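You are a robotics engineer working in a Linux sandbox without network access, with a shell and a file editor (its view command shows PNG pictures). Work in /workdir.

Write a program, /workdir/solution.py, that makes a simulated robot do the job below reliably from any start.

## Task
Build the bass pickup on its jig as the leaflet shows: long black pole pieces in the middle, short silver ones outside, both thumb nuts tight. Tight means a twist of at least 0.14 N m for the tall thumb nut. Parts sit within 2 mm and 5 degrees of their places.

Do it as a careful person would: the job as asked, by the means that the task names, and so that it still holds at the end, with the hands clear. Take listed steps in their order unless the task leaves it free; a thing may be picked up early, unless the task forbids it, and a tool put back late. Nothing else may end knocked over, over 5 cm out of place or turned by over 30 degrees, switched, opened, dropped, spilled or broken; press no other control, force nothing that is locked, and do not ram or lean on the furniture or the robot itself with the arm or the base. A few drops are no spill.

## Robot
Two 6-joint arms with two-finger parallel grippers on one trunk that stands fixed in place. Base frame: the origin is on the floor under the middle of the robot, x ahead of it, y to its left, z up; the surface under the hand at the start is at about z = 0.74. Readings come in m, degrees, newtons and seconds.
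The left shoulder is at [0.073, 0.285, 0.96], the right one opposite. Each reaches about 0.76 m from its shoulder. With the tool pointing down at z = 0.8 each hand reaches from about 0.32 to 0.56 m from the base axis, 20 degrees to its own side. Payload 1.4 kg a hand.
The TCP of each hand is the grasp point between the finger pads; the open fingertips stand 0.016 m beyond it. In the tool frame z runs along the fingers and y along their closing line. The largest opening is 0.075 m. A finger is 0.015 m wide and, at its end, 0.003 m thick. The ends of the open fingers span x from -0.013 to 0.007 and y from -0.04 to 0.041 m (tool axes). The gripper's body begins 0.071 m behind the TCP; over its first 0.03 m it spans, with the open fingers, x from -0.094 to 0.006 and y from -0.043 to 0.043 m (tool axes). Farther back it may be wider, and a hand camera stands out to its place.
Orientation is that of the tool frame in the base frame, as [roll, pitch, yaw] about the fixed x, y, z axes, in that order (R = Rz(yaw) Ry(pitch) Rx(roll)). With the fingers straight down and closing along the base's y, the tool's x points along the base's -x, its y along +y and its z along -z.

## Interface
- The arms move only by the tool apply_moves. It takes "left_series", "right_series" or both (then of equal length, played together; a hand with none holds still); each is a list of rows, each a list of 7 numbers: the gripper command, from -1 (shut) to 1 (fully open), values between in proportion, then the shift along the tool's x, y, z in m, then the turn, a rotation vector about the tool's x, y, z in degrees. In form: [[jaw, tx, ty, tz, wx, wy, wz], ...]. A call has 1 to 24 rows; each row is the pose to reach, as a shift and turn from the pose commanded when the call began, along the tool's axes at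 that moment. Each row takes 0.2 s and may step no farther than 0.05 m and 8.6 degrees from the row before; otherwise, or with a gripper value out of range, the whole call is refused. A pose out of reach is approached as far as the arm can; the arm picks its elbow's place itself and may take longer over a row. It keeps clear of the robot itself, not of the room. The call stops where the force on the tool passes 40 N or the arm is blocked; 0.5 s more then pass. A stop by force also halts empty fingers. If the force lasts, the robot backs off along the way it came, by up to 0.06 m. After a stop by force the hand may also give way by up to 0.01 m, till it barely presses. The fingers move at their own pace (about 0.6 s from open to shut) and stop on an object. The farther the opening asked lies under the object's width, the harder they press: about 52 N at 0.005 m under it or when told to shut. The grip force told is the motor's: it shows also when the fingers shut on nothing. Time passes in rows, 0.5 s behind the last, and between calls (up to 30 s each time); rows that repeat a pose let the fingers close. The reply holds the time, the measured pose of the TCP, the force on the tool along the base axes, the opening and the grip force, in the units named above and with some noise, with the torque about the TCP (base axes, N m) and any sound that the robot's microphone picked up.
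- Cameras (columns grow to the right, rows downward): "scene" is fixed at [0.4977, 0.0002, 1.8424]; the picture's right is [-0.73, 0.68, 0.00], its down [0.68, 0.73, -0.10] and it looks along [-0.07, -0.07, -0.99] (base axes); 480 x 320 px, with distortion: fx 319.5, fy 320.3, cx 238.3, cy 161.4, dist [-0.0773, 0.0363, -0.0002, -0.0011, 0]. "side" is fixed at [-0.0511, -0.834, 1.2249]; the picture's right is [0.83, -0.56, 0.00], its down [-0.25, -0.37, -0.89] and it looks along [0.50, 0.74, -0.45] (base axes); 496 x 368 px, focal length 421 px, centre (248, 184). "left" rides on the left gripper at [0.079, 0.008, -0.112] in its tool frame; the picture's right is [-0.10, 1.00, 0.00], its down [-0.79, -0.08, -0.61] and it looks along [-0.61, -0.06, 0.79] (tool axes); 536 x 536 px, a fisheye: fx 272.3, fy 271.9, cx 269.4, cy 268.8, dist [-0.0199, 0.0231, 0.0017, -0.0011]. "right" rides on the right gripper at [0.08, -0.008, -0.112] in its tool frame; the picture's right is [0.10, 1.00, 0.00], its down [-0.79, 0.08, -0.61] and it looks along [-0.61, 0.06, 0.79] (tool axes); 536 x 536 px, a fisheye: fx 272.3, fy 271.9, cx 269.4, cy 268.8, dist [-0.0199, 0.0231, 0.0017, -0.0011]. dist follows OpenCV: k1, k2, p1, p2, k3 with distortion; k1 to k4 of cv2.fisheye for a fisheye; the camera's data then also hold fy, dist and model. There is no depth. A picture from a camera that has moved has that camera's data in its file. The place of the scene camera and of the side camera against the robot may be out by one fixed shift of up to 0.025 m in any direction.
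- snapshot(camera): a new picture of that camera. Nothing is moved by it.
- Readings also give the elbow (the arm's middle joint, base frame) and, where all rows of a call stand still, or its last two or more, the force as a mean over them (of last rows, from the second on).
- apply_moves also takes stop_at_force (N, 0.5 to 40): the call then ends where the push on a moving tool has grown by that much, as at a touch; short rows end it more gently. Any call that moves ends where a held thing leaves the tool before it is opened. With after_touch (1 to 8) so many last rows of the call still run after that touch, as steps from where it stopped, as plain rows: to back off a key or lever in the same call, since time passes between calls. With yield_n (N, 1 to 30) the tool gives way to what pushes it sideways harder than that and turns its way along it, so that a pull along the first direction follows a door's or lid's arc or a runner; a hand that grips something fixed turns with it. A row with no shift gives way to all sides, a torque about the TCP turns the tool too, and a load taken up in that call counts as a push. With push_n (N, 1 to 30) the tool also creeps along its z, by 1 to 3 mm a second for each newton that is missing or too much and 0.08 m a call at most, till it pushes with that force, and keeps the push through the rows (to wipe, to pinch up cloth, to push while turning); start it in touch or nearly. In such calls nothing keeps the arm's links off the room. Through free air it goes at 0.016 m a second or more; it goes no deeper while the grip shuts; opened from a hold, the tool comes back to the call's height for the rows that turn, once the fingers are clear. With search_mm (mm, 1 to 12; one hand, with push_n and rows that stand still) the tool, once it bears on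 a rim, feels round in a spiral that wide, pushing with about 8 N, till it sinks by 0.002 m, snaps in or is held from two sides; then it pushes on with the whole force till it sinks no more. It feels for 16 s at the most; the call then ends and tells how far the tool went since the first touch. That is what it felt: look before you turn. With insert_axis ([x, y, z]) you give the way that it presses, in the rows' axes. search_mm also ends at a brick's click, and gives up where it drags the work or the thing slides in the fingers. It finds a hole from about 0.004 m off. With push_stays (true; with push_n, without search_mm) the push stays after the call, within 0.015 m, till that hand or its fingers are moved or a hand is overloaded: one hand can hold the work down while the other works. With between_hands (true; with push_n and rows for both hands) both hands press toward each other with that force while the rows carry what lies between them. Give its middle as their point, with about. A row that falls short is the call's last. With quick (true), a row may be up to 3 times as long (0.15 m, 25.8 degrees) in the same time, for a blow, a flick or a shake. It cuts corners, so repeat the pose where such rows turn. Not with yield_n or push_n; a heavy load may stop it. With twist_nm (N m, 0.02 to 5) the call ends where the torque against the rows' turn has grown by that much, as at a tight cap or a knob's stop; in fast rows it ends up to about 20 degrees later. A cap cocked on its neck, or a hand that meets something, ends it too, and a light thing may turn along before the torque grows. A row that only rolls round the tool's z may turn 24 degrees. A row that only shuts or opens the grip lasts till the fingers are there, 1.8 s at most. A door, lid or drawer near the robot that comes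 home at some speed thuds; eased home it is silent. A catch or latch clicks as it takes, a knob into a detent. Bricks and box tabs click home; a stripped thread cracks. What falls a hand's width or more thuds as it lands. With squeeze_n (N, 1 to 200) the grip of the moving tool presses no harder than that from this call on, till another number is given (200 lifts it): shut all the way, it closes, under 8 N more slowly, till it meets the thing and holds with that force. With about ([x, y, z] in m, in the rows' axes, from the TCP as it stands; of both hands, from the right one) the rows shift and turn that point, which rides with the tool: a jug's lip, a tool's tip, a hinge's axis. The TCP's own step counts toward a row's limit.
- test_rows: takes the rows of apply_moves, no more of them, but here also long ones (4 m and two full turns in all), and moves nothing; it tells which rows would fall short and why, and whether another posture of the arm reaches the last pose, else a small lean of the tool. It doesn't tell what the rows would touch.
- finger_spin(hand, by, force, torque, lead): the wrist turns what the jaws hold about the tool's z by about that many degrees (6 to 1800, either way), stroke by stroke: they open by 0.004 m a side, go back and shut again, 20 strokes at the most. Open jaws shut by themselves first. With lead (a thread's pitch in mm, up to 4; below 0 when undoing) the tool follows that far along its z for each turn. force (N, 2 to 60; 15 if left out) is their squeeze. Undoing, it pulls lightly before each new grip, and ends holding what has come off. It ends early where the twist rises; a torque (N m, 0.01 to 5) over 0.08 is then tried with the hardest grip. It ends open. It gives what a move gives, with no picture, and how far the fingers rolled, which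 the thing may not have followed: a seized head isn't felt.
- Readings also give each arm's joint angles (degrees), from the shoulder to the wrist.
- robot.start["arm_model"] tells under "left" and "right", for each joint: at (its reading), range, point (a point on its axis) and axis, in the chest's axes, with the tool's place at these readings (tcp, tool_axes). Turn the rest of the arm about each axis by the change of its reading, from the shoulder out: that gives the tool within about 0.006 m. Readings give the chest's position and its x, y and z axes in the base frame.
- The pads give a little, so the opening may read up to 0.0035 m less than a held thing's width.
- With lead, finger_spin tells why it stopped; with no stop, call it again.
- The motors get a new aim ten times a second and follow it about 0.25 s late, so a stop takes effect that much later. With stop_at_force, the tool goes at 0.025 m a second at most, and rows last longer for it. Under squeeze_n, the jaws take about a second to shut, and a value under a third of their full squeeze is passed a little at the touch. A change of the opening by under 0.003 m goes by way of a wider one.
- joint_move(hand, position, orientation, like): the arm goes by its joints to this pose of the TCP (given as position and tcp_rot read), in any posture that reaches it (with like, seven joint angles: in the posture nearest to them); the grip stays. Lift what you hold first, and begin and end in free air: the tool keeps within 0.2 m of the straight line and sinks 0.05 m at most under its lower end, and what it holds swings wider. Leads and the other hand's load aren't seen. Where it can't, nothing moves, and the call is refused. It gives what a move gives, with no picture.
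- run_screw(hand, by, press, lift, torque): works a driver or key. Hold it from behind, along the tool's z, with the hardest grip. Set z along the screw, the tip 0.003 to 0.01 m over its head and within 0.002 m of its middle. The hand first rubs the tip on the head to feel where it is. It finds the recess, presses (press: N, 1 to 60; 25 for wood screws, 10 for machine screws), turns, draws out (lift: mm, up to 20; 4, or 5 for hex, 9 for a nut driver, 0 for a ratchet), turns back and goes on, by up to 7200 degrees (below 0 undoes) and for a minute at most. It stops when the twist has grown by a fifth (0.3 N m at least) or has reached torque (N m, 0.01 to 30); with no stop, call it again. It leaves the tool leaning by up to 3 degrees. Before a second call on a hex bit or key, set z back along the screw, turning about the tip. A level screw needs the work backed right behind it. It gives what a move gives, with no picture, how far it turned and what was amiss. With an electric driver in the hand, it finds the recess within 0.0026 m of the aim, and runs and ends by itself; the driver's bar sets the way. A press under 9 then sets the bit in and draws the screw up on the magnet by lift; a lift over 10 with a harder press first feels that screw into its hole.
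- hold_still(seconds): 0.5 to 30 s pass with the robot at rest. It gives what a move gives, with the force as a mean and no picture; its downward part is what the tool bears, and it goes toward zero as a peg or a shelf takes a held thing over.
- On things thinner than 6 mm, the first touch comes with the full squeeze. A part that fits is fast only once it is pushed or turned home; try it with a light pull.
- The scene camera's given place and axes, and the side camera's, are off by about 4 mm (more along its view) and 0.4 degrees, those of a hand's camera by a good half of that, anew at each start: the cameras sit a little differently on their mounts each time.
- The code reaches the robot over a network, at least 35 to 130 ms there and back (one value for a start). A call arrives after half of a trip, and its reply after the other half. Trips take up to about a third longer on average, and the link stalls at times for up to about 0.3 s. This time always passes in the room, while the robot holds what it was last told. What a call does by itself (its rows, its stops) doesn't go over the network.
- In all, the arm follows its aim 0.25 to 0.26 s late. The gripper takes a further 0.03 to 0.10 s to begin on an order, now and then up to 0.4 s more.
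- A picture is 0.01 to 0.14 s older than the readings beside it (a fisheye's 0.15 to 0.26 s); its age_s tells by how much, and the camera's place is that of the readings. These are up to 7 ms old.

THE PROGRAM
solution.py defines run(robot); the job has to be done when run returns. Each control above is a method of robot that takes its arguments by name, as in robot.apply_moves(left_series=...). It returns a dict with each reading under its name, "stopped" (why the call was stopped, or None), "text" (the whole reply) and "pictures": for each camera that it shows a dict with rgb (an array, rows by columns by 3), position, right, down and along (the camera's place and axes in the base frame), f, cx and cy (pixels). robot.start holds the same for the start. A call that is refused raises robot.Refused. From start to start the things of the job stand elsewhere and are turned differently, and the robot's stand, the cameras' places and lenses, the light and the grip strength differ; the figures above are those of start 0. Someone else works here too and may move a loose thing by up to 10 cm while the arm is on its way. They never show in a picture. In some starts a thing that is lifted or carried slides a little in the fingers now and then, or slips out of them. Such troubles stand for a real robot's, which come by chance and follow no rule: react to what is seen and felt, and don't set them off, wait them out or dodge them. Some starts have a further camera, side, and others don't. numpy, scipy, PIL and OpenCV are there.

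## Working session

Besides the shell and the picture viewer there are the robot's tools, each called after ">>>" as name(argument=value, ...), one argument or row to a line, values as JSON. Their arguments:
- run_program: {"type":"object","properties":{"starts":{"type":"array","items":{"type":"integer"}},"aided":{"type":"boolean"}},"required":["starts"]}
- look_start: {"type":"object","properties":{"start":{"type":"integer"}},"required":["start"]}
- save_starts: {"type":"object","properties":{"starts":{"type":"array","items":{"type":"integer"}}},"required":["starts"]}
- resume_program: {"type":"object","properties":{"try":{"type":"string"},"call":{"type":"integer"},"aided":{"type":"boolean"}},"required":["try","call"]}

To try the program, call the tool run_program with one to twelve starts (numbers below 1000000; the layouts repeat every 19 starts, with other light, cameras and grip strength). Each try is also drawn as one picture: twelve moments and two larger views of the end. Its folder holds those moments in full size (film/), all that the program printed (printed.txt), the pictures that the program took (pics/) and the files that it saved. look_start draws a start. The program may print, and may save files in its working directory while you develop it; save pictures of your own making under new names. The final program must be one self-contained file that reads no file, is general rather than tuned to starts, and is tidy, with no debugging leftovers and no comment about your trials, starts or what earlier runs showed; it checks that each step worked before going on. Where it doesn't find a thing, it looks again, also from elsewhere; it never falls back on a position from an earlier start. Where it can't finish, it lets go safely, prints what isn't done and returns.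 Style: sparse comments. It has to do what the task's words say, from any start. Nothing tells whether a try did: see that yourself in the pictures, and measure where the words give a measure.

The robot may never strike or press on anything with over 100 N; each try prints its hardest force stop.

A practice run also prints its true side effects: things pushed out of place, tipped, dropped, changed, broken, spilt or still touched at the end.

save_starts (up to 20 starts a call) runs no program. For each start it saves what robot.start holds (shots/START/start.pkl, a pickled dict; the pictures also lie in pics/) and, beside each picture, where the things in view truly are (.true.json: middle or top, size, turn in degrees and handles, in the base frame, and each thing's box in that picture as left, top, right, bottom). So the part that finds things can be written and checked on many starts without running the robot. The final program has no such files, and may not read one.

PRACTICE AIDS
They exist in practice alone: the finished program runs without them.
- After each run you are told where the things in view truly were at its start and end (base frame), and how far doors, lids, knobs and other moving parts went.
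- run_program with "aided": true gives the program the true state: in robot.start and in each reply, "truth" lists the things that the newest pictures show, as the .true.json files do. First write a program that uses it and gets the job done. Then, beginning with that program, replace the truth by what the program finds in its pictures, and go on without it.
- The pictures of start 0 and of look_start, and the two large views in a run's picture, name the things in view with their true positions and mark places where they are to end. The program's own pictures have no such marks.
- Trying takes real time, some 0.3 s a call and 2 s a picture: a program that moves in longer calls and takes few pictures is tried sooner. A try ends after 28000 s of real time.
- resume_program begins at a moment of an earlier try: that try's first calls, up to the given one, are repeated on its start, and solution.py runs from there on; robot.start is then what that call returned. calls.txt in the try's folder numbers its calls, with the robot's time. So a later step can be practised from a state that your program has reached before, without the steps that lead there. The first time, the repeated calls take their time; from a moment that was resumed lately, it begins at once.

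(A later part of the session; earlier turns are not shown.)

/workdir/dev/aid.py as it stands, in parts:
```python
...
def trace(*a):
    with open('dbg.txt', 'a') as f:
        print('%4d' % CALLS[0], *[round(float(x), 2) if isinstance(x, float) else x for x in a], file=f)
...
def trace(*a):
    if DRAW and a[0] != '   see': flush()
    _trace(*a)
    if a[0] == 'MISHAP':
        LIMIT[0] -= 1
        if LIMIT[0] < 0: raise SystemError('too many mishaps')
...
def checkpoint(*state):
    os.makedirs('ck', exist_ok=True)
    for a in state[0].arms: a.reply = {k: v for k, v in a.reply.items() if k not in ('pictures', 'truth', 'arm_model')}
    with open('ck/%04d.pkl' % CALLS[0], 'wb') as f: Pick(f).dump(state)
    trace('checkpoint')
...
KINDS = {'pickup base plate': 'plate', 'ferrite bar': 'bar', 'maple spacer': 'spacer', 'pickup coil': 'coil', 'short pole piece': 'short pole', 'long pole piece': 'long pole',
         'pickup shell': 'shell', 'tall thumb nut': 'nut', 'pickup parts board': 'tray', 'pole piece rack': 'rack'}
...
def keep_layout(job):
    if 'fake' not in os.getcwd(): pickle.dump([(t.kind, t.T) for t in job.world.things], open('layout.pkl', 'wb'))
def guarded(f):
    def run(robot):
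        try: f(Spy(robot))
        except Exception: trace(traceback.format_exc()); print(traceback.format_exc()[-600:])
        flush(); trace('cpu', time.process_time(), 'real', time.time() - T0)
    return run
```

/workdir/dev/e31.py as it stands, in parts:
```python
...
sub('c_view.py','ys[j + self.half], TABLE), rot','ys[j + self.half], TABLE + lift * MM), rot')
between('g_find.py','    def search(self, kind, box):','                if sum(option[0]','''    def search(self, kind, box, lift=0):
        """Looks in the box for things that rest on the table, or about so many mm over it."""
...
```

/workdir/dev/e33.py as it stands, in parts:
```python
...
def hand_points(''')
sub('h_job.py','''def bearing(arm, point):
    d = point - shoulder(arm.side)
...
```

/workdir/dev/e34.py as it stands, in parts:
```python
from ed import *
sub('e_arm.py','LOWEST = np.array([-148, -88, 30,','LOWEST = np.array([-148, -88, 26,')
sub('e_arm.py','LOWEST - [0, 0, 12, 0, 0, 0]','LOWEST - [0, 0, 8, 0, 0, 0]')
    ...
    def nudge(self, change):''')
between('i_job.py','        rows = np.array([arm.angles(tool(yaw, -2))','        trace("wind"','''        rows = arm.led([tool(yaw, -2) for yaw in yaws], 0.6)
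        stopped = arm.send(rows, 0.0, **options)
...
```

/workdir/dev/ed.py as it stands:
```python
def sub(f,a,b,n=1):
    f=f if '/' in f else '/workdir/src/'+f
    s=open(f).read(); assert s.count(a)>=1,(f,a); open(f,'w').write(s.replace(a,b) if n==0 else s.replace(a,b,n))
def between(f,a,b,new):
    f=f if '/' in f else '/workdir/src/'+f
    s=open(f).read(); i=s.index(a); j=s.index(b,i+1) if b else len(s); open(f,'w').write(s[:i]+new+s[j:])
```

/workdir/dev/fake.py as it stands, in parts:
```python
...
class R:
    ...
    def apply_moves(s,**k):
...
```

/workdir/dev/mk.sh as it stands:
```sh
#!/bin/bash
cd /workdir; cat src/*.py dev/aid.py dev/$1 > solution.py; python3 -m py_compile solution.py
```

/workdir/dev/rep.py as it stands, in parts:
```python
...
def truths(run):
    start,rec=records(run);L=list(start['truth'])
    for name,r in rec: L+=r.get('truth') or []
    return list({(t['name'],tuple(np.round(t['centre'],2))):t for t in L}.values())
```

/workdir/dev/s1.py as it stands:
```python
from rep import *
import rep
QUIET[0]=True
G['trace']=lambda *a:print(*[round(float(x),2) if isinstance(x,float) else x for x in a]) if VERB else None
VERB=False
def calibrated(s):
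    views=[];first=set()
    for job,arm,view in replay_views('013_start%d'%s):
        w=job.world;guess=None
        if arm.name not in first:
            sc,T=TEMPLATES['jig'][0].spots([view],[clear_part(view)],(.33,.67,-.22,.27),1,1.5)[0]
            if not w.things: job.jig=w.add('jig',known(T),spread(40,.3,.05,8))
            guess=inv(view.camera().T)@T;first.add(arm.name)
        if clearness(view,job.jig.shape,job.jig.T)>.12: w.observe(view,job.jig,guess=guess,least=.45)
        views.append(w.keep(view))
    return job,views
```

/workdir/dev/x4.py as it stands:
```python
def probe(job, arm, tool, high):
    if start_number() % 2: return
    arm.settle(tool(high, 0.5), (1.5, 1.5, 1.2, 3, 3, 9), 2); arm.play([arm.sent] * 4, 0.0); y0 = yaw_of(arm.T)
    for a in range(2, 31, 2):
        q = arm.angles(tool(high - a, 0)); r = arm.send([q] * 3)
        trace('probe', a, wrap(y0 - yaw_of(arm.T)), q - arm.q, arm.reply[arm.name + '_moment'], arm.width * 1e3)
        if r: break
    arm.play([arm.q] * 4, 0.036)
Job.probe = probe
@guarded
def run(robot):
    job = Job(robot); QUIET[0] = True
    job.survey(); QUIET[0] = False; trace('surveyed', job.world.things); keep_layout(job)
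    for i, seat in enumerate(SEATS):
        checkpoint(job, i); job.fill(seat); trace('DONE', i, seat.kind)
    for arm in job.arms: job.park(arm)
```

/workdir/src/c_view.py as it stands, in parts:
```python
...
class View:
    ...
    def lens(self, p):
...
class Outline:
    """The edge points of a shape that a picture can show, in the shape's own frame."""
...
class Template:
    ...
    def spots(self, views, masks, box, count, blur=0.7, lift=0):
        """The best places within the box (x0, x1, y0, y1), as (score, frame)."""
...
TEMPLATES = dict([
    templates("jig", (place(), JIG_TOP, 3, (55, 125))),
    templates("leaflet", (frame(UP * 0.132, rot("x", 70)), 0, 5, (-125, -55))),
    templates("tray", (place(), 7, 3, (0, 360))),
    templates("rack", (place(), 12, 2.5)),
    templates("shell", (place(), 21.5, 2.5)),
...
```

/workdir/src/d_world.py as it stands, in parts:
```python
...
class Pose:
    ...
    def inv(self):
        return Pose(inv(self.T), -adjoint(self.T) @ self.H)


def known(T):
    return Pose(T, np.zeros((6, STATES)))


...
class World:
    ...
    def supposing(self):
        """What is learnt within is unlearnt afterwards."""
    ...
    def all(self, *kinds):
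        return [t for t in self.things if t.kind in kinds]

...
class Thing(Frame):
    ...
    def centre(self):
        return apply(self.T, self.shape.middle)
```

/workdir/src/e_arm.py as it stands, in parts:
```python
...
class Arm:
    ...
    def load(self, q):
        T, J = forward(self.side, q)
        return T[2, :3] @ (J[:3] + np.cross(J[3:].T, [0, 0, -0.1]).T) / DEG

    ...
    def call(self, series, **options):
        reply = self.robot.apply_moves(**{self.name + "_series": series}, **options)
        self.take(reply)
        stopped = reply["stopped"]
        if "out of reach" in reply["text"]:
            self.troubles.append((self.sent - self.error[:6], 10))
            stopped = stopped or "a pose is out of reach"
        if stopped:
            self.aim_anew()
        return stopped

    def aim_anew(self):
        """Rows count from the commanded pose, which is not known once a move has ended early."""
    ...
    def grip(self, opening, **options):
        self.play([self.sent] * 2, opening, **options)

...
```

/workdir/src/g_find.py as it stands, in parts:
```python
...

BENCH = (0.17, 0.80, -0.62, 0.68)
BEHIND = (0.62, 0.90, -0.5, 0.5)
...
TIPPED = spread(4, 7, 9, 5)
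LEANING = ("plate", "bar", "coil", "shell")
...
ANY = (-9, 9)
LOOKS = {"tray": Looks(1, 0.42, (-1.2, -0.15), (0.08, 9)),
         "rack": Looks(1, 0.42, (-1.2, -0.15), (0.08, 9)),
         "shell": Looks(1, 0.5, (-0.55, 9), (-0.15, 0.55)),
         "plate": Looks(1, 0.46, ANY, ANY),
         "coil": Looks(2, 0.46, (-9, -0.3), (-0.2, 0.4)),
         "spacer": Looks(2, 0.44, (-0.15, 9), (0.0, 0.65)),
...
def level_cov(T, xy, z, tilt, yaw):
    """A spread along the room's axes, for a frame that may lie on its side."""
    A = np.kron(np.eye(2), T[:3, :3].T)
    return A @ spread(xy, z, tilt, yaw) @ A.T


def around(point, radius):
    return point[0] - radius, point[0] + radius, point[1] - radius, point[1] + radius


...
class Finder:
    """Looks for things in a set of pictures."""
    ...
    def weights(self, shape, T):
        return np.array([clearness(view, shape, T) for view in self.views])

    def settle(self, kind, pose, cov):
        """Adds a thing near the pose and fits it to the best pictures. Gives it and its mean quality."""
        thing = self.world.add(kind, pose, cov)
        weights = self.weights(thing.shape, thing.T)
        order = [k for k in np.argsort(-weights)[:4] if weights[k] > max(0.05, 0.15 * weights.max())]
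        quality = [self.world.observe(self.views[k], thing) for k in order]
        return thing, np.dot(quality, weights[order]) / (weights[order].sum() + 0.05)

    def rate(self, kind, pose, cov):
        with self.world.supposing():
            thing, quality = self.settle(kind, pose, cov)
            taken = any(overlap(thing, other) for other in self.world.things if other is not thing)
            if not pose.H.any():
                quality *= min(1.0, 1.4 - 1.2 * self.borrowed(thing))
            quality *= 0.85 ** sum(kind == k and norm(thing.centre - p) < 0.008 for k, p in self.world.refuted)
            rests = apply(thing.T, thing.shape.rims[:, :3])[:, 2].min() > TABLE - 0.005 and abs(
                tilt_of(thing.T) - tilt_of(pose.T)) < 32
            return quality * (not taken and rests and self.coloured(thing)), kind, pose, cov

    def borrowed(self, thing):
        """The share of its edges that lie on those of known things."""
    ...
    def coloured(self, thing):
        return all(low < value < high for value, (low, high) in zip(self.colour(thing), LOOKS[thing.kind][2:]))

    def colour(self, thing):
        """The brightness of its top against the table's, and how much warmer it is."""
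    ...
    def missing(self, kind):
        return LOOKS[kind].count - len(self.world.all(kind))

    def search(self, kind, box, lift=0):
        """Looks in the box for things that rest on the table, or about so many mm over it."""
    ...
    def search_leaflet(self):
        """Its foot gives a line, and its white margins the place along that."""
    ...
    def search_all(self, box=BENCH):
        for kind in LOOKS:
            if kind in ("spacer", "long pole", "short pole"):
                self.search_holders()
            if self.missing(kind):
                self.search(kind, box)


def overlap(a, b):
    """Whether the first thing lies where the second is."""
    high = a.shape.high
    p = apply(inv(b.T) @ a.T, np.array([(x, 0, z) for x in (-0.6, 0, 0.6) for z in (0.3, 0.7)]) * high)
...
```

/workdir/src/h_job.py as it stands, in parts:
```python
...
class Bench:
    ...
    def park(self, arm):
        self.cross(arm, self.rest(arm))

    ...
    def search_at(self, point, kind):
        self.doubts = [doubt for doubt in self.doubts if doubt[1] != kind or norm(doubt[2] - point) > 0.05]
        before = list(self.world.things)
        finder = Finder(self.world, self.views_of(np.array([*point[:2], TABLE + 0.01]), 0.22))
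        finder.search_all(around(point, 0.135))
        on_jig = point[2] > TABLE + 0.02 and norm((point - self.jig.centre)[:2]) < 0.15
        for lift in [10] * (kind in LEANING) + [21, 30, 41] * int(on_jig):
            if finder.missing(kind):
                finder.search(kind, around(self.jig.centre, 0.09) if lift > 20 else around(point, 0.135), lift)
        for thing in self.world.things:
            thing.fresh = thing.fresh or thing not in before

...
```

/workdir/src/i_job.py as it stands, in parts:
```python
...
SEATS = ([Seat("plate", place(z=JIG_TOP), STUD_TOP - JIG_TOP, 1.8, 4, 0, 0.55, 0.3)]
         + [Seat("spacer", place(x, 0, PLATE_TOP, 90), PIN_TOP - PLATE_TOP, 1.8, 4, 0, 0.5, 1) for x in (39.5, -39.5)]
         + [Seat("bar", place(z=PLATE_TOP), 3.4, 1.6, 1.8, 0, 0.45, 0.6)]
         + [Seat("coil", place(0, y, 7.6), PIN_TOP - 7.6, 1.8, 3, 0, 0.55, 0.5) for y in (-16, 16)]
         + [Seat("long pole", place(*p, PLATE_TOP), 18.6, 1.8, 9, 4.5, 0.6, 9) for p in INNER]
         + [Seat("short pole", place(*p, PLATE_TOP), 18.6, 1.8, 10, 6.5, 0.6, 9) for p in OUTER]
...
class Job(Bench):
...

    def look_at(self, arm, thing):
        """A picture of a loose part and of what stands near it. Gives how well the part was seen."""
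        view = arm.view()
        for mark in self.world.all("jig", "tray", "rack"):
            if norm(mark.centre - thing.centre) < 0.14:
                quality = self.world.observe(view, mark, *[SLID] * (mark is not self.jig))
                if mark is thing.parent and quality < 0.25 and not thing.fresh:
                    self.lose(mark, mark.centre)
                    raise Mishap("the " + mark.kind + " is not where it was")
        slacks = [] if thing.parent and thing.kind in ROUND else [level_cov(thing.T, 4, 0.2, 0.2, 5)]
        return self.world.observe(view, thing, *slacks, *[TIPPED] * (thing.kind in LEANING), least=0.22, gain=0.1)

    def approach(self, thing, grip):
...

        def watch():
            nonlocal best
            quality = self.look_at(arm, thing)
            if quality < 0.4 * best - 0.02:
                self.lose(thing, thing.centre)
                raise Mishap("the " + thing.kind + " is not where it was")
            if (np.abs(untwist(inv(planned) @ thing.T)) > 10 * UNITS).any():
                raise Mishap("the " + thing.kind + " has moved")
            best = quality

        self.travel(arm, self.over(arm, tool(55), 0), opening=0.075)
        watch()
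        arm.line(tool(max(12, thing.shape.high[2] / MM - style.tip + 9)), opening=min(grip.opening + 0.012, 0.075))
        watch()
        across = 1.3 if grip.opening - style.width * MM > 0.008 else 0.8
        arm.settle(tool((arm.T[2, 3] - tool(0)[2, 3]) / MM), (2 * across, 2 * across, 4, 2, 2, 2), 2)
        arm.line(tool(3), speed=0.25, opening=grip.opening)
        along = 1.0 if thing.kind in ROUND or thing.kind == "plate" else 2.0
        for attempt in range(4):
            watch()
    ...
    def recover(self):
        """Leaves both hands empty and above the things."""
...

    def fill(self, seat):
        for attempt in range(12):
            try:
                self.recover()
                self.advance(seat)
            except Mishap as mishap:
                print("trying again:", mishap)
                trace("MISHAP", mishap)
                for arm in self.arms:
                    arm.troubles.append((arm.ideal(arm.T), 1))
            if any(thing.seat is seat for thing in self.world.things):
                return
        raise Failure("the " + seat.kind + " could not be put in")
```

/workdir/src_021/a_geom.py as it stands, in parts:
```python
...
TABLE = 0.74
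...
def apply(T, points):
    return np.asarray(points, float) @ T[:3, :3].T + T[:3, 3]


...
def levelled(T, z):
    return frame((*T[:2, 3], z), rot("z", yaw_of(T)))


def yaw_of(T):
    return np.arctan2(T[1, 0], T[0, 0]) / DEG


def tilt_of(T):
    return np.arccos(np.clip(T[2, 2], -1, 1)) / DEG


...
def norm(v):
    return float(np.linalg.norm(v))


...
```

```bash
cd /workdir/dev; cat > e35.py <<'E'
from ed import *
sub('g_find.py','BENCH = (0.17, 0.80,','BENCH = (0.22, 0.80,')
sub('g_find.py','''            return quality * (not taken and rests and self.coloured(thing)), kind, pose, cov''','''            return quality * (not taken and rests and thing.centre[0] > BENCH[0] and self.coloured(thing)), kind, pose, cov''')
sub('g_find.py','''                self.search(kind, box)

''','''                self.search(kind, box)
        for kind in LEANING:
            if self.missing(kind):
                self.search(kind, box, 12)

''')
sub('h_job.py','''        for lift in [10] * (kind in LEANING) + [21, 30, 41] * int(on_jig):
            if finder.missing(kind):
                finder.search(kind, around(self.jig.centre, 0.09) if lift > 20 else around(point, 0.135), lift)
''','''        for lift in (21, 30, 41):
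            if on_jig and finder.missing(kind):
                finder.search(kind, around(self.jig.centre, 0.09), lift)
''')
E
python3 e35.py; ./mk.sh x4.py
sed -i "s/def calibrated(s):/def calibrated(s,run='013'):/; s/in replay_views('013_start%d'%s):/in itertools.islice(replay_views(run+'_start%d'%s),14):/" s1.py
cat > s11.py <<'E'
import s1
from s1 import *
def survey(run,s):
    job,views=calibrated(s,run);s1.VERB=True;t0=time.time()
    F=Finder(job.world,views);F.search_leaflet();F.search_all()
    s1.VERB=False
    TR=[t for t in truths(run+'_start%d'%s) if t['name'] in KINDS]
    for t in pickle.load(open('/workdir/runs/%s_start%d/start.pkl'%(run,s),'rb'))['truth']:
        if t['name'] not in KINDS: continue
        k=KINDS[t['name']];c=[x for x in job.world.all(k)];d=min([norm(x.centre-t['centre']) for x in c]+[9])
        if d>.004: print('TRUTH',s,k,t['centre'],t['tilt'],round(d*1e3,1),[(round(q,2),(p*1e3).round()) for q,kk,p in sorted(F.doubts,key=lambda d:-d[0]) if kk==k][:3])
    for x in job.world.things:
        if x.kind in LOOKS and min([norm(x.centre-t['centre']) for t in TR if KINDS[t['name']]==x.kind]+[9])>.006: print('FALSE',s,x)
    print('COUNT',s,{k:F.missing(k) for k in LOOKS if F.missing(k)},round(time.time()-t0))
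for s in sys.argv[2:]: survey(sys.argv[1],int(s))
E
ls -d ../runs/022_start* | tr '\n' ' '; (python3 s11.py 022 8 9 11 0 3 1 > /tmp/sa.txt 2>&1 & python3 s11.py 022 14 10 16 4 7 12 > /tmp/sb.txt 2>&1; wait); cat /tmp/sa.txt /tmp/sb.txt | grep -E "TRUTH|COUNT|Error|line|FALSE|found (bar|rack)" | sed 's/np.float64//g;s/array//g'
```

```text
../runs/022_start0 ../runs/022_start10 ../runs/022_start11 ../runs/022_start12 ../runs/022_start14 ../runs/022_start16 ../runs/022_start18 ../runs/022_start3 ../runs/022_start4 ../runs/022_start7 ../runs/022_start8 ../runs/022_start9   found rack(524,-251,0.3,125,0.1) 0.65 -0.70861953 0.36878234
  found bar(620,229,13.5,144,14.4) 0.67 -0.24944489 -0.024361968
TRUTH 8 long pole [0.675, -0.022, 0.754] 0 264.2 []
FALSE 8 tray(592,199,-0.1,92,0.1)
FALSE 8 rack(525,-250,0.1,125,0.1)
FALSE 8 nut(530,-433,-0.2,0,0.0)
COUNT 8 {'long pole': 1} 47
  found rack(372,-70,0.4,77,0.1) 0.57 -0.57892644 0.26148784
  found bar(425,196,0.0,7,0.1) 0.61 -0.24813975 -0.026622877
TRUTH 9 long pole [0.525, -0.196, 0.754] 0 176.7 []
FALSE 9 tray(576,262,-0.2,101,0.3)
FALSE 9 rack(372,-70,0.2,77,0.1)
COUNT 9 {'long pole': 1} 43
  found bar(649,-82,-0.3,91,0.0) 0.46 -0.3079593 -0.017987132
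TRUTH 11 short pole [0.364, -0.11, 0.757] 0 60.9 [((0.25), ([ 396., -145.,  740.])), ((0.22), ([495., 482., 740.]))]
TRUTH 11 long pole [0.361, -0.139, 0.759] 0 155.6 [((0.38), ([ 354., -196.,  740.]))]
TRUTH 11 long pole [0.356, -0.199, 0.759] 0 213.8 [((0.38), ([ 354., -196.,  740.]))]
TRUTH 11 short pole [0.358, -0.169, 0.757] 0 5.3 [((0.25), ([ 396., -145.,  740.])), ((0.22), ([495., 482., 740.]))]
TRUTH 11 short pole [0.395, -0.142, 0.757] 0 45.7 [((0.25), ([ 396., -145.,  740.])), ((0.22), ([495., 482., 740.]))]
TRUTH 11 long pole [0.392, -0.172, 0.759] 0 179.3 [((0.38), ([ 354., -196.,  740.]))]
TRUTH 11 short pole [0.39, -0.202, 0.757] 0 5.3 [((0.25), ([ 396., -145.,  740.])), ((0.22), ([495., 482., 740.]))]
FALSE 11 tray(658,217,-0.3,93,0.2)
FALSE 11 nut(443,-271,-0.1,-0,0.1)
COUNT 11 {'rack': 1, 'long pole': 3, 'short pole': 2} 59
  found rack(459,-306,0.3,110,0.0) 0.69 -0.50492287 0.24280328
  found bar(606,-28,-0.2,54,0.0) 0.57 -0.31772026 -0.028502673
FALSE 0 tray(527,153,-0.1,93,0.2)
FALSE 0 rack(460,-306,0.2,110,0.1)
FALSE 0 nut(599,-468,-0.2,0,0.0)
COUNT 0 {} 48
  found rack(456,-42,0.4,110,0.1) 0.65 -0.7178312 0.29216713
  found bar(567,539,0.1,53,0.1) 0.62 -0.28464243 -0.031725585
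FALSE 3 tray(600,372,-0.2,88,0.2)
COUNT 3 {} 39
  File "/workdir/dev/s11.py", line 15, in <module>
  File "/workdir/dev/s11.py", line 4, in survey
  File "/workdir/dev/s1.py", line 8, in calibrated
  File "/workdir/dev/rep.py", line 11, in replay_views
  File "/workdir/dev/rep.py", line 5, in records
IndexError: list index out of range
  found rack(403,-47,0.5,98,0.0) 0.61 -0.6361034 0.23191845
  found bar(642,413,0.1,65,0.0) 0.66 -0.2624401 -0.037505627
TRUTH 14 nut [0.329, -0.275, 0.754] 0 191.9 []
COUNT 14 {'nut': 1} 33
  found rack(425,-191,0.2,82,0.1) 0.5 -0.64437026 0.33872402
  found bar(372,290,0.2,57,0.0) 0.64 -0.27002355 -0.026379764
TRUTH 10 coil [0.341, -0.009, 0.747] 0 304.0 [((0.34), ([604.,  30., 747.])), ((0.32), ([674.,  62., 740.])), ((0.27), ([512., 266., 752.]))]
FALSE 10 tray(582,259,-0.1,95,0.4)
FALSE 10 rack(424,-191,0.0,82,0.3)
FALSE 10 nut(494,-309,-0.0,-0,0.1)
COUNT 10 {'coil': 1} 56
  found rack(466,-178,0.3,104,0.0) 0.54 -0.6264176 0.33263633
  found bar(336,-30,-0.0,15,0.1) 0.59 -0.24482368 -0.02759336
TRUTH 16 plate [0.636, 0.289, 0.763] 21 9000.0 [((0.3), ([ 473., -195.,  747.])), ((0.22), ([ 460., -150.,  752.])), ((0.22), ([633., 305., 740.]))]
FALSE 16 tray(568,237,-0.1,93,0.2)
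FALSE 16 rack(466,-178,0.2,105,0.1)
FALSE 16 nut(495,-355,-0.2,0,0.1)
COUNT 16 {'plate': 1} 63
  found rack(562,-205,0.2,114,0.0) 0.63 -0.78140306 0.39032114
  found bar(324,-112,-0.0,38,0.1) 0.65 -0.282681 -0.049750566
COUNT 4 {} 37
  found rack(351,13,0.4,97,0.1) 0.53 -0.46998248 0.24048412
  found bar(316,370,0.2,173,0.1) 0.48 -0.28809342 -0.029295385
TRUTH 7 coil [0.212, 0.325, 0.746] 0 9000.0 [((0.44), ([718., 472., 740.])), ((0.39), ([704., 458., 752.])), ((0.34), ([230., 322., 740.]))]
TRUTH 7 coil [0.718, 0.471, 0.746] 0 9000.0 [((0.44), ([718., 472., 740.])), ((0.39), ([704., 458., 752.])), ((0.34), ([230., 322., 740.]))]
FALSE 7 tray(498,321,-0.2,92,0.1)
FALSE 7 rack(351,13,0.3,97,0.1)
FALSE 7 nut(479,-205,0.0,-0,0.0)
COUNT 7 {'coil': 2} 55
  found rack(538,-237,0.2,120,0.0) 0.59 -0.71320015 0.42878824
  found bar(333,342,0.1,164,0.1) 0.52 -0.26579967 -0.025622502
COUNT 12 {'nut': 1} 28
```

```bash
cd /workdir/dev; cat > e36.py <<'E'
from ed import *
sub('g_find.py','BENCH = (0.22, 0.80,','BENCH = (0.17, 0.80,')
sub('g_find.py','''            return quality * (not taken and rests and thing.centre[0] > BENCH[0] and self.coloured(thing)), kind, pose, cov''','''            at_edge = kind in LEANING and thing.centre[0] < BENCH[0] + 0.07 and thing.T[2, 3] > TABLE + 0.004
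            return quality * (rests and not taken and not at_edge and self.coloured(thing)), kind, pose, cov''')
E
python3 e36.py; ./mk.sh x4.py; cat > s12.py <<'E'
import s1
from s1 import *
job,views=calibrated(11,'022');F=Finder(job.world,views);F.search_leaflet();F.search('tray',BENCH)
for sc,T in TEMPLATES['rack'][0].spots(F.views,F.masks,BENCH,4):
    r=F.rate('rack',known(T),level_cov(T,3,.2,.2,3));print(round(sc,2),T[:2,3]*1e3,yaw_of(T),r[0])
    with job.world.supposing():
        t,q=F.settle('rack',known(T),level_cov(T,3,.2,.2,3));print('   ',t,q,F.borrowed(t),F.colour(t))
T=[T for k,T in pickle.load(open('lay/11.pkl','rb')) if k=='rack'][0];T=levelled(T,TABLE)
t,q=F.settle('rack',known(T),level_cov(T,3,.2,.2,3));print('true',t,q,F.colour(t),F.weights(t.shape,t.T).round(2))
ims=[]
for k in np.argsort(-F.weights(t.shape,t.T))[:3]:
    v=views[k];U=inv(v.camera().T)@t.T;uv=v.lens(apply(U,Outline(v,t.shape,U,v.screens).p));c=uv.mean(0).astype(int).clip(100,436)
    im=cv2.resize(v.rgb[c[1]-100:c[1]+100,c[0]-100:c[0]+100].astype(np.uint8),None,fx=2.2,fy=2.2,interpolation=cv2.INTER_CUBIC)
    for p in (uv-c+100.5)*2.2: cv2.circle(im,(int(p[0]),int(p[1])),0,(0,255,0),-1)
    ims.append(im)
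cv2.imwrite('/workdir/v/a.png',np.hstack(ims)[...,::-1])
E
python3 s12.py
```

```text
0.49 [ 377.5 -155. ] 83.4881362915039 0.3945895340538397
    rack(376,-156,0.3,85,0.2) 0.39302908624035665 0.037031316917525155 [-0.55  0.23]
0.4 [ 605. -220.] 104.36016845703125 0.0
    rack(609,-228,0.1,105,0.0) 0.3156564731109886 0.003039271232194835 [0.12 0.24]
0.24 [530. 450.] 111.31751251220703 0.10691245350521161
    rack(530,450,0.0,111,0.0) 0.1088614703454343 0.02612782106680561 [-0.59  0.9 ]
0.24 [ 615. -255.] 104.36016845703125 0.0
    rack(617,-258,0.1,106,0.0) 0.2994553939626246 0.0 [0.26 0.21]
true rack(376,-157,0.1,85,0.0) 0.3996418355594221 [-0.56  0.25] [0.25 0.   0.   0.   0.   0.   0.   0.57 0.   0.4  0.   0.   0.35 0.48]
```

View /workdir/v/a.png

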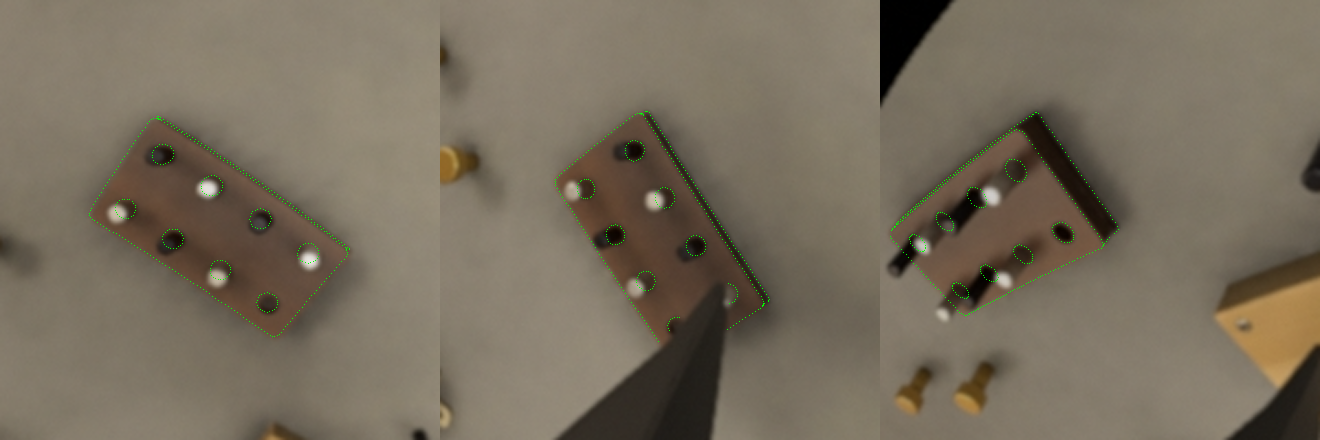

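```bash
cd /workdir/dev; sed -i 's/"tray": Looks(1, 0.42/"tray": Looks(1, 0.32/; s/"rack": Looks(1, 0.42/"rack": Looks(1, 0.3/' ../src/g_find.py; grep -n -A22 "way bar" ../runs/022_start11/dbg.txt | cut -c1-170 | head -50
```

```text
53: 128 way bar(649,-83,-0.3,91,0.1) (<right w69@0 p40 y180 o75 c1.9>, <right w69@0 p40 y180 o75 c1.0>, array([ 0.54, -0.17]))
54- 132    see 130 r bar:0.49(1.4,0.1)
55- 135    see 132 r bar:0.46(0.4,0.1)
56- 142    see 135 r bar**:0.48(2.1,0.9)
57- 142    see 142 r bar**:0.67(10.9,12.8)
58- 142 MISHAP the bar has moved
59: 143 way bar(654,-83,9.6,-90,13.2) (<right w69@0 p50 y0 o75 c3.3>, <right w69@0 p50 y180 o75 c1.7>, array([ 0.36, -0.02]))
60- 145    see 145 r bar**:0.47(10.4,14.1)
61- 145 MISHAP the bar has moved
62: 146 way bar(651,-81,-0.2,-89,0.9) (<right w69@0 p40 y0 o75 c3.0>, <right w69@0 p40 y180 o75 c1.0>, array([ 0.54, -0.17]))
63- 150    see 148 r bar**:0.45(9.0,1.0)
64- 150    see 150 r bar*:0.53(17.8,1.2)
65- 150 MISHAP the bar has moved
66- 150 Traceback (most recent call last):
67-  File "solution.py", line 2144, in run
68-    if st: job.pick(t, st[1].take); job.lay_down(st[1].put, st[2] @ st[1].put.like); trace('MOVED', t)
69-           ~~~~~~~~^^^^^^^^^^^^^^^
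70-  File "solution.py", line 1671, in pick
71-    self.approach(thing, grip)
72-    ~~~~~~~~~~~~~^^^^^^^^^^^^^
73-  File "solution.py", line 1655, in approach
74-    watch()
75-    ~~~~~^^
76-  File "solution.py", line 1649, in watch
77-    raise Mishap("the " + thing.kind + " has moved")
78-<run_path>.Mishap: the bar has moved
79-
80-During handling of the above exception, another exception occurred:
81-
82-Traceback (most recent call last):
83-  File "solution.py", line 2099, in run
84-    try: f(Spy(robot))
```

```bash
cd /workdir/dev; python3 ov.py 022_start11 130 132 135 142 148 150
```

```text
(no output)
```

View /workdir/v/a.png

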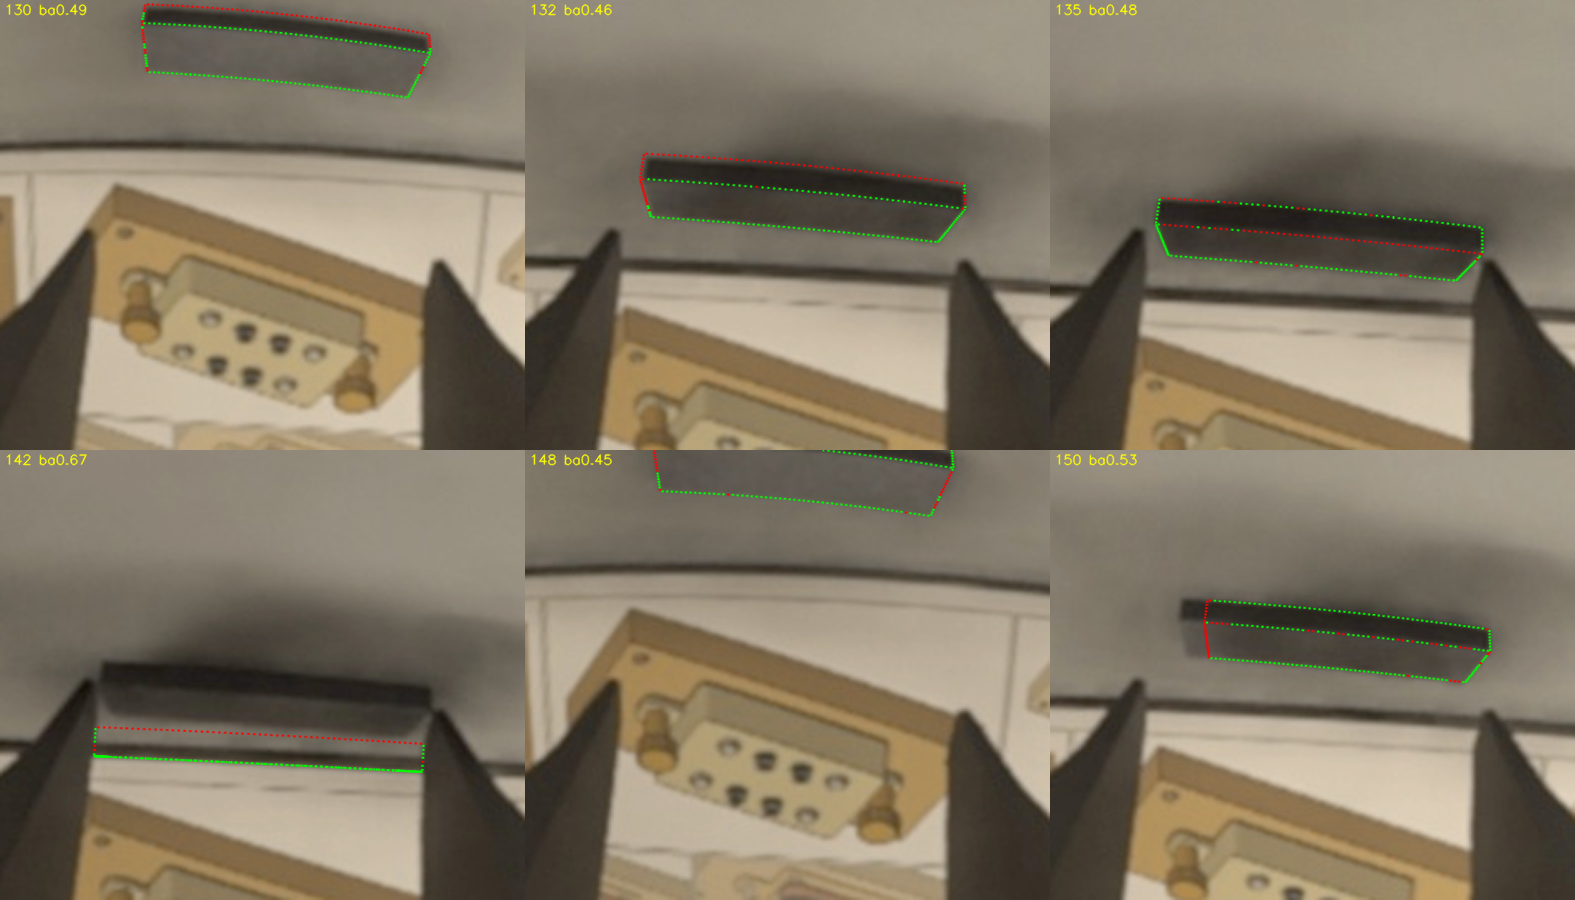

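```bash
cd /workdir/runs; grep -h "found long pole" 02[12]_start*/dbg.txt | sed 's/.*pole(//; s/)//; s/,/ /g' | awk '$3>3 && $3<7{printf "%.2f/%.1f ",$6,$7}' | tr ' ' '\n' | sort -n | head -22 | tr '\n' ' '; echo; grep -h "found long pole" 02[12]_start*/dbg.txt | sed 's/.*pole(//; s/)//; s/,/ /g' | awk '$3<=3 || $3>=7{printf "%s,%s,%s %.2f/%.1f | ",$1,$2,$3,$6,$7}'; echo;  grep -h "found short pole" 02[12]_start*/dbg.txt | sed 's/.*pole(//; s/)//; s/,/ /g' | awk '{printf "%.2f/%.1f/z%d ",$6,$7,$3}' | tr ' ' '\n' | sort -n | head -22 | tr '\n' ' '; grep "found" 022_start11/dbg.txt | cut -c1-90
```

```text
0.45/-0.7 0.48/-1.4 0.49/-0.6 0.49/-0.8 0.49/-1.2 0.50/-1.0 0.51/-0.6 0.53/-1.1 0.54/-1.0 0.54/-1.3 0.55/-0.8 0.57/-0.9 0.59/-0.5 0.59/-1.0 0.60/-0.7 0.60/-0.9 0.61/-0.8 0.61/-0.9 0.61/-1.0 0.61/-1.4 0.62/-0.5 0.62/-1.1 
419,5,0.5 0.61/-1.0 | 356,-201,0.0 0.56/-0.9 | 361,-140,0.1 0.56/-0.6 | 525,-196,-0.0 0.72/-1.3 | 
0.34/0.2/z0 0.37/0.5/z0 0.38/0.2/z0 0.40/0.4/z0 0.42/0.5/z5 0.43/-0.3/z4 0.45/-0.1/z5 0.45/0.5/z5 0.47/0.3/z5 0.47/0.4/z5 0.48/0.1/z4 0.48/0.1/z4 0.48/0.1/z5 0.48/0.3/z4 0.48/0.5/z5 0.48/0.5/z5 0.50/-0.1/z5 0.50/0.2/z5 0.50/0.5/z5 0.50/0.5/z5 0.51/0.3/z5 0.51/0.4/z4   31   found tray(657,218,-0.1,94,0.5) 0.57 -0.6999267 0.47704685
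  31   found shell(601,-233,0.2,105,0.2) 0.52 0.037161607 0.25752142
  31   found plate(530,458,0.2,114,0.2) 0.6 -0.5554747 0.8940655
  31   found coil(397,168,0.4,78,0.1) 0.61 -0.7401414 0.008784413
  31   found coil(571,66,-0.2,68,0.2) 0.57 -1.0910507 0.10321963
  31   found spacer(592,246,14.2,94,0.3) 0.69 0.2252452 0.3653545
  31   found spacer(596,181,14.2,94,0.6) 0.71 0.21556473 0.40812686
  31   found nut(443,-271,0.0,0,0.1) 0.53 0.065974705 0.79871047
  31   found nut(421,-339,0.0,-0,0.1) 0.52 0.2663994 0.4843468
  31   found bar(649,-82,-0.3,91,0.1) 0.46 -0.30786464 -0.018085271
  31   found long pole(419,5,0.5,-0,0.0) 0.61 -0.97304374 -0.07957375
  31   found short pole(359,-171,0.0,-0,0.1) 0.4 0.3716189 -0.044012308
  31   found short pole(391,-204,0.0,0,0.0) 0.38 0.217198 -0.0050934106
  35   found long pole(356,-201,0.0,-0,0.1) 0.56 -0.93911225 -0.0368779
  35   found short pole(396,-142,-0.0,0,0.1) 0.34 0.2285273 -0.03999658
  39   found long pole(361,-140,0.1,0,0.1) 0.56 -0.60736656 -0.08948949
  39   found short pole(363,-107,0.0,-0,0.0) 0.37 0.46603563 -0.14010535
  81   found rack(378,-156,0.0,85,0.1) 0.47 -0.7627265 0.3227052
  81   found long pole(393,-172,4.9,85,0.9) 0.54 -1.2732391 0.05310619
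```

```bash
cd /workdir/dev; cat > e37.py <<'E'
from ed import *
sub('i_job.py','def look_at(self, arm, thing):','def look_at(self, arm, thing, tipped=False):')
sub('i_job.py','*[TIPPED] * (thing.kind in LEANING), least','*[TIPPED] * (tipped and thing.kind in LEANING), least')
sub('i_job.py','''        def watch():
            nonlocal best
            quality = self.look_at(arm, thing)''','''        def watch(first=False):
            nonlocal best
            quality = self.look_at(arm, thing, first or tilt_of(thing.T) > 3)''')
sub('i_job.py','''opening=0.075)
        watch()''','''opening=0.075)
        watch(True)''')
sub('e_arm.py','''        reply = self.robot.apply_moves(**{self.name + "_series": series}, **options)
''','''        try:
            reply = self.robot.apply_moves(**{self.name + "_series": series}, **options)
        except self.robot.Refused as refusal:
            self.aim_anew()
            return str(refusal)
''')
open('/workdir/src/i_job.py','a').write('''
    def leave(self):
        """Puts down what the hands hold and takes them out of the way."""
        for attempt in range(3):
            with contextlib.suppress(Mishap):
                self.recover()
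        for arm in self.arms:
            with contextlib.suppress(Mishap):
                arm.grip(0.075 if arm.held else arm.opening)
                self.park(arm)


def run(robot):
    job = Job(robot)
    try:
        job.survey()
        for seat in SEATS:
            job.fill(seat)
    except (Failure, Mishap) as failure:
        print("giving up:", failure)
    job.leave()
    left = [seat.kind for seat in SEATS if not job.filled(seat)]
    print("not done: " + ", ".join(left) if left else "the pickup is built and both nuts are tight")
''')
sub('i_job.py','''            if any(thing.seat is seat for thing in self.world.things):
''','''            if self.filled(seat):
''')
sub('i_job.py','''    def fill(self, seat):''','''    def filled(self, seat):
        return any(thing.seat is seat for thing in self.world.things)

    def fill(self, seat):''')
E
python3 e37.py; cat > x4.py <<'E'
_fill, _survey = Job.fill, Job.survey
def fill(job, seat):
    i = [k for k, x in enumerate(SEATS) if x is seat][0]; checkpoint(job, i); _fill(job, seat); trace('DONE', i, seat.kind, round(job.arms[0].reply['time_s']), round(time.time() - T0))
def survey(job):
    QUIET[0] = True; (fake_survey if 'fake_survey' in globals() else _survey)(job); QUIET[0] = False; trace('surveyed', job.world.things); keep_layout(job)
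Job.fill, Job.survey = fill, survey
LIMIT[:] = 9, 5200
run = guarded(run)
E
./mk.sh x4.py; (timeout 500 python3 fake.py 3 > /tmp/f3.txt 2>&1 & timeout 500 python3 fake.py 11 > /tmp/f11.txt 2>&1; wait); cat /tmp/f3.txt /tmp/f11.txt; grep -h "rake\|MISHAP" /tmp/fake_start3/dbg.txt /tmp/fake_start11/dbg.txt | cut -c1-200
```

```text
tring>", line 2204, in fill
  File "<string>", line 2072, in fill
  File "<string>", line 2039, in advance
  File "/workdir/dev/fake.py", line 47, in pick
    def pick(job,thing,grip): r.hold[grip.arm.name]=grip.hold.style.width*MM;r.winds=0;_pick(job,thing,grip)
                                                                                       ~~~~~^^^^^^^^^^^^^^^^
  File "<string>", line 1728, in pick
  File "<string>", line 1712, in approach
  File "<string>", line 1701, in watch
  File "<string>", line 1689, in look_at
TypeError: can't multiply sequence by non-int of type 'numpy.bool'

3 time 75 calls 25 pics 20
tring>", line 2204, in fill
  File "<string>", line 2072, in fill
  File "<string>", line 2039, in advance
  File "/workdir/dev/fake.py", line 47, in pick
    def pick(job,thing,grip): r.hold[grip.arm.name]=grip.hold.style.width*MM;r.winds=0;_pick(job,thing,grip)
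                                                                                       ~~~~~^^^^^^^^^^^^^^^^
  File "<string>", line 1728, in pick
  File "<string>", line 1712, in approach
  File "<string>", line 1701, in watch
  File "<string>", line 1689, in look_at
TypeError: can't multiply sequence by non-int of type 'numpy.bool'

11 time 74 calls 24 pics 20
```

```bash
cd /workdir/dev; sed -i 's/\*\[TIPPED\] \* (tipped and thing.kind in LEANING)/*[TIPPED] * bool(tipped and thing.kind in LEANING)/' ../src/i_job.py; ./mk.sh x4.py; (timeout 500 python3 fake.py 3 > /tmp/f3.txt 2>&1 & timeout 500 python3 fake.py 11 > /tmp/f11.txt 2>&1; wait); cat /tmp/f3.txt /tmp/f11.txt; grep -h "rake\|MISHAP" /tmp/fake_start3/dbg.txt /tmp/fake_start11/dbg.txt | cut -c1-200
```

```text
the pickup is built and both nuts are tight
3 time 1348 calls 666 pics 296
the pickup is built and both nuts are tight
11 time 1337 calls 660 pics 287
 196 rake coil(662,195,-0.1,62,0.1) left 1.64 [-54.23  23.24   0.  ] [638.16 196.3 ] 4.43
 207 raked [-0.38  3.71  3.55  0.06 -0.15 -0.29]
 536 rake shell(641,29,0.2,93,0.2) right 3.55 [-35.75 -25.65   0.  ] [628.99  17.35] 63.38
 548 raked [-0.86 -5.58  3.22 -0.43 -0.06 -0.02]
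 599 rake shell(601,-234,0.3,105,0.3) right 1.18 [-78.61  -7.85   0.  ] [ 535.72 -225.45] 74.49
 612 raked [ 0.15 -0.42  3.45  0.36 -0.04  0.13]
```

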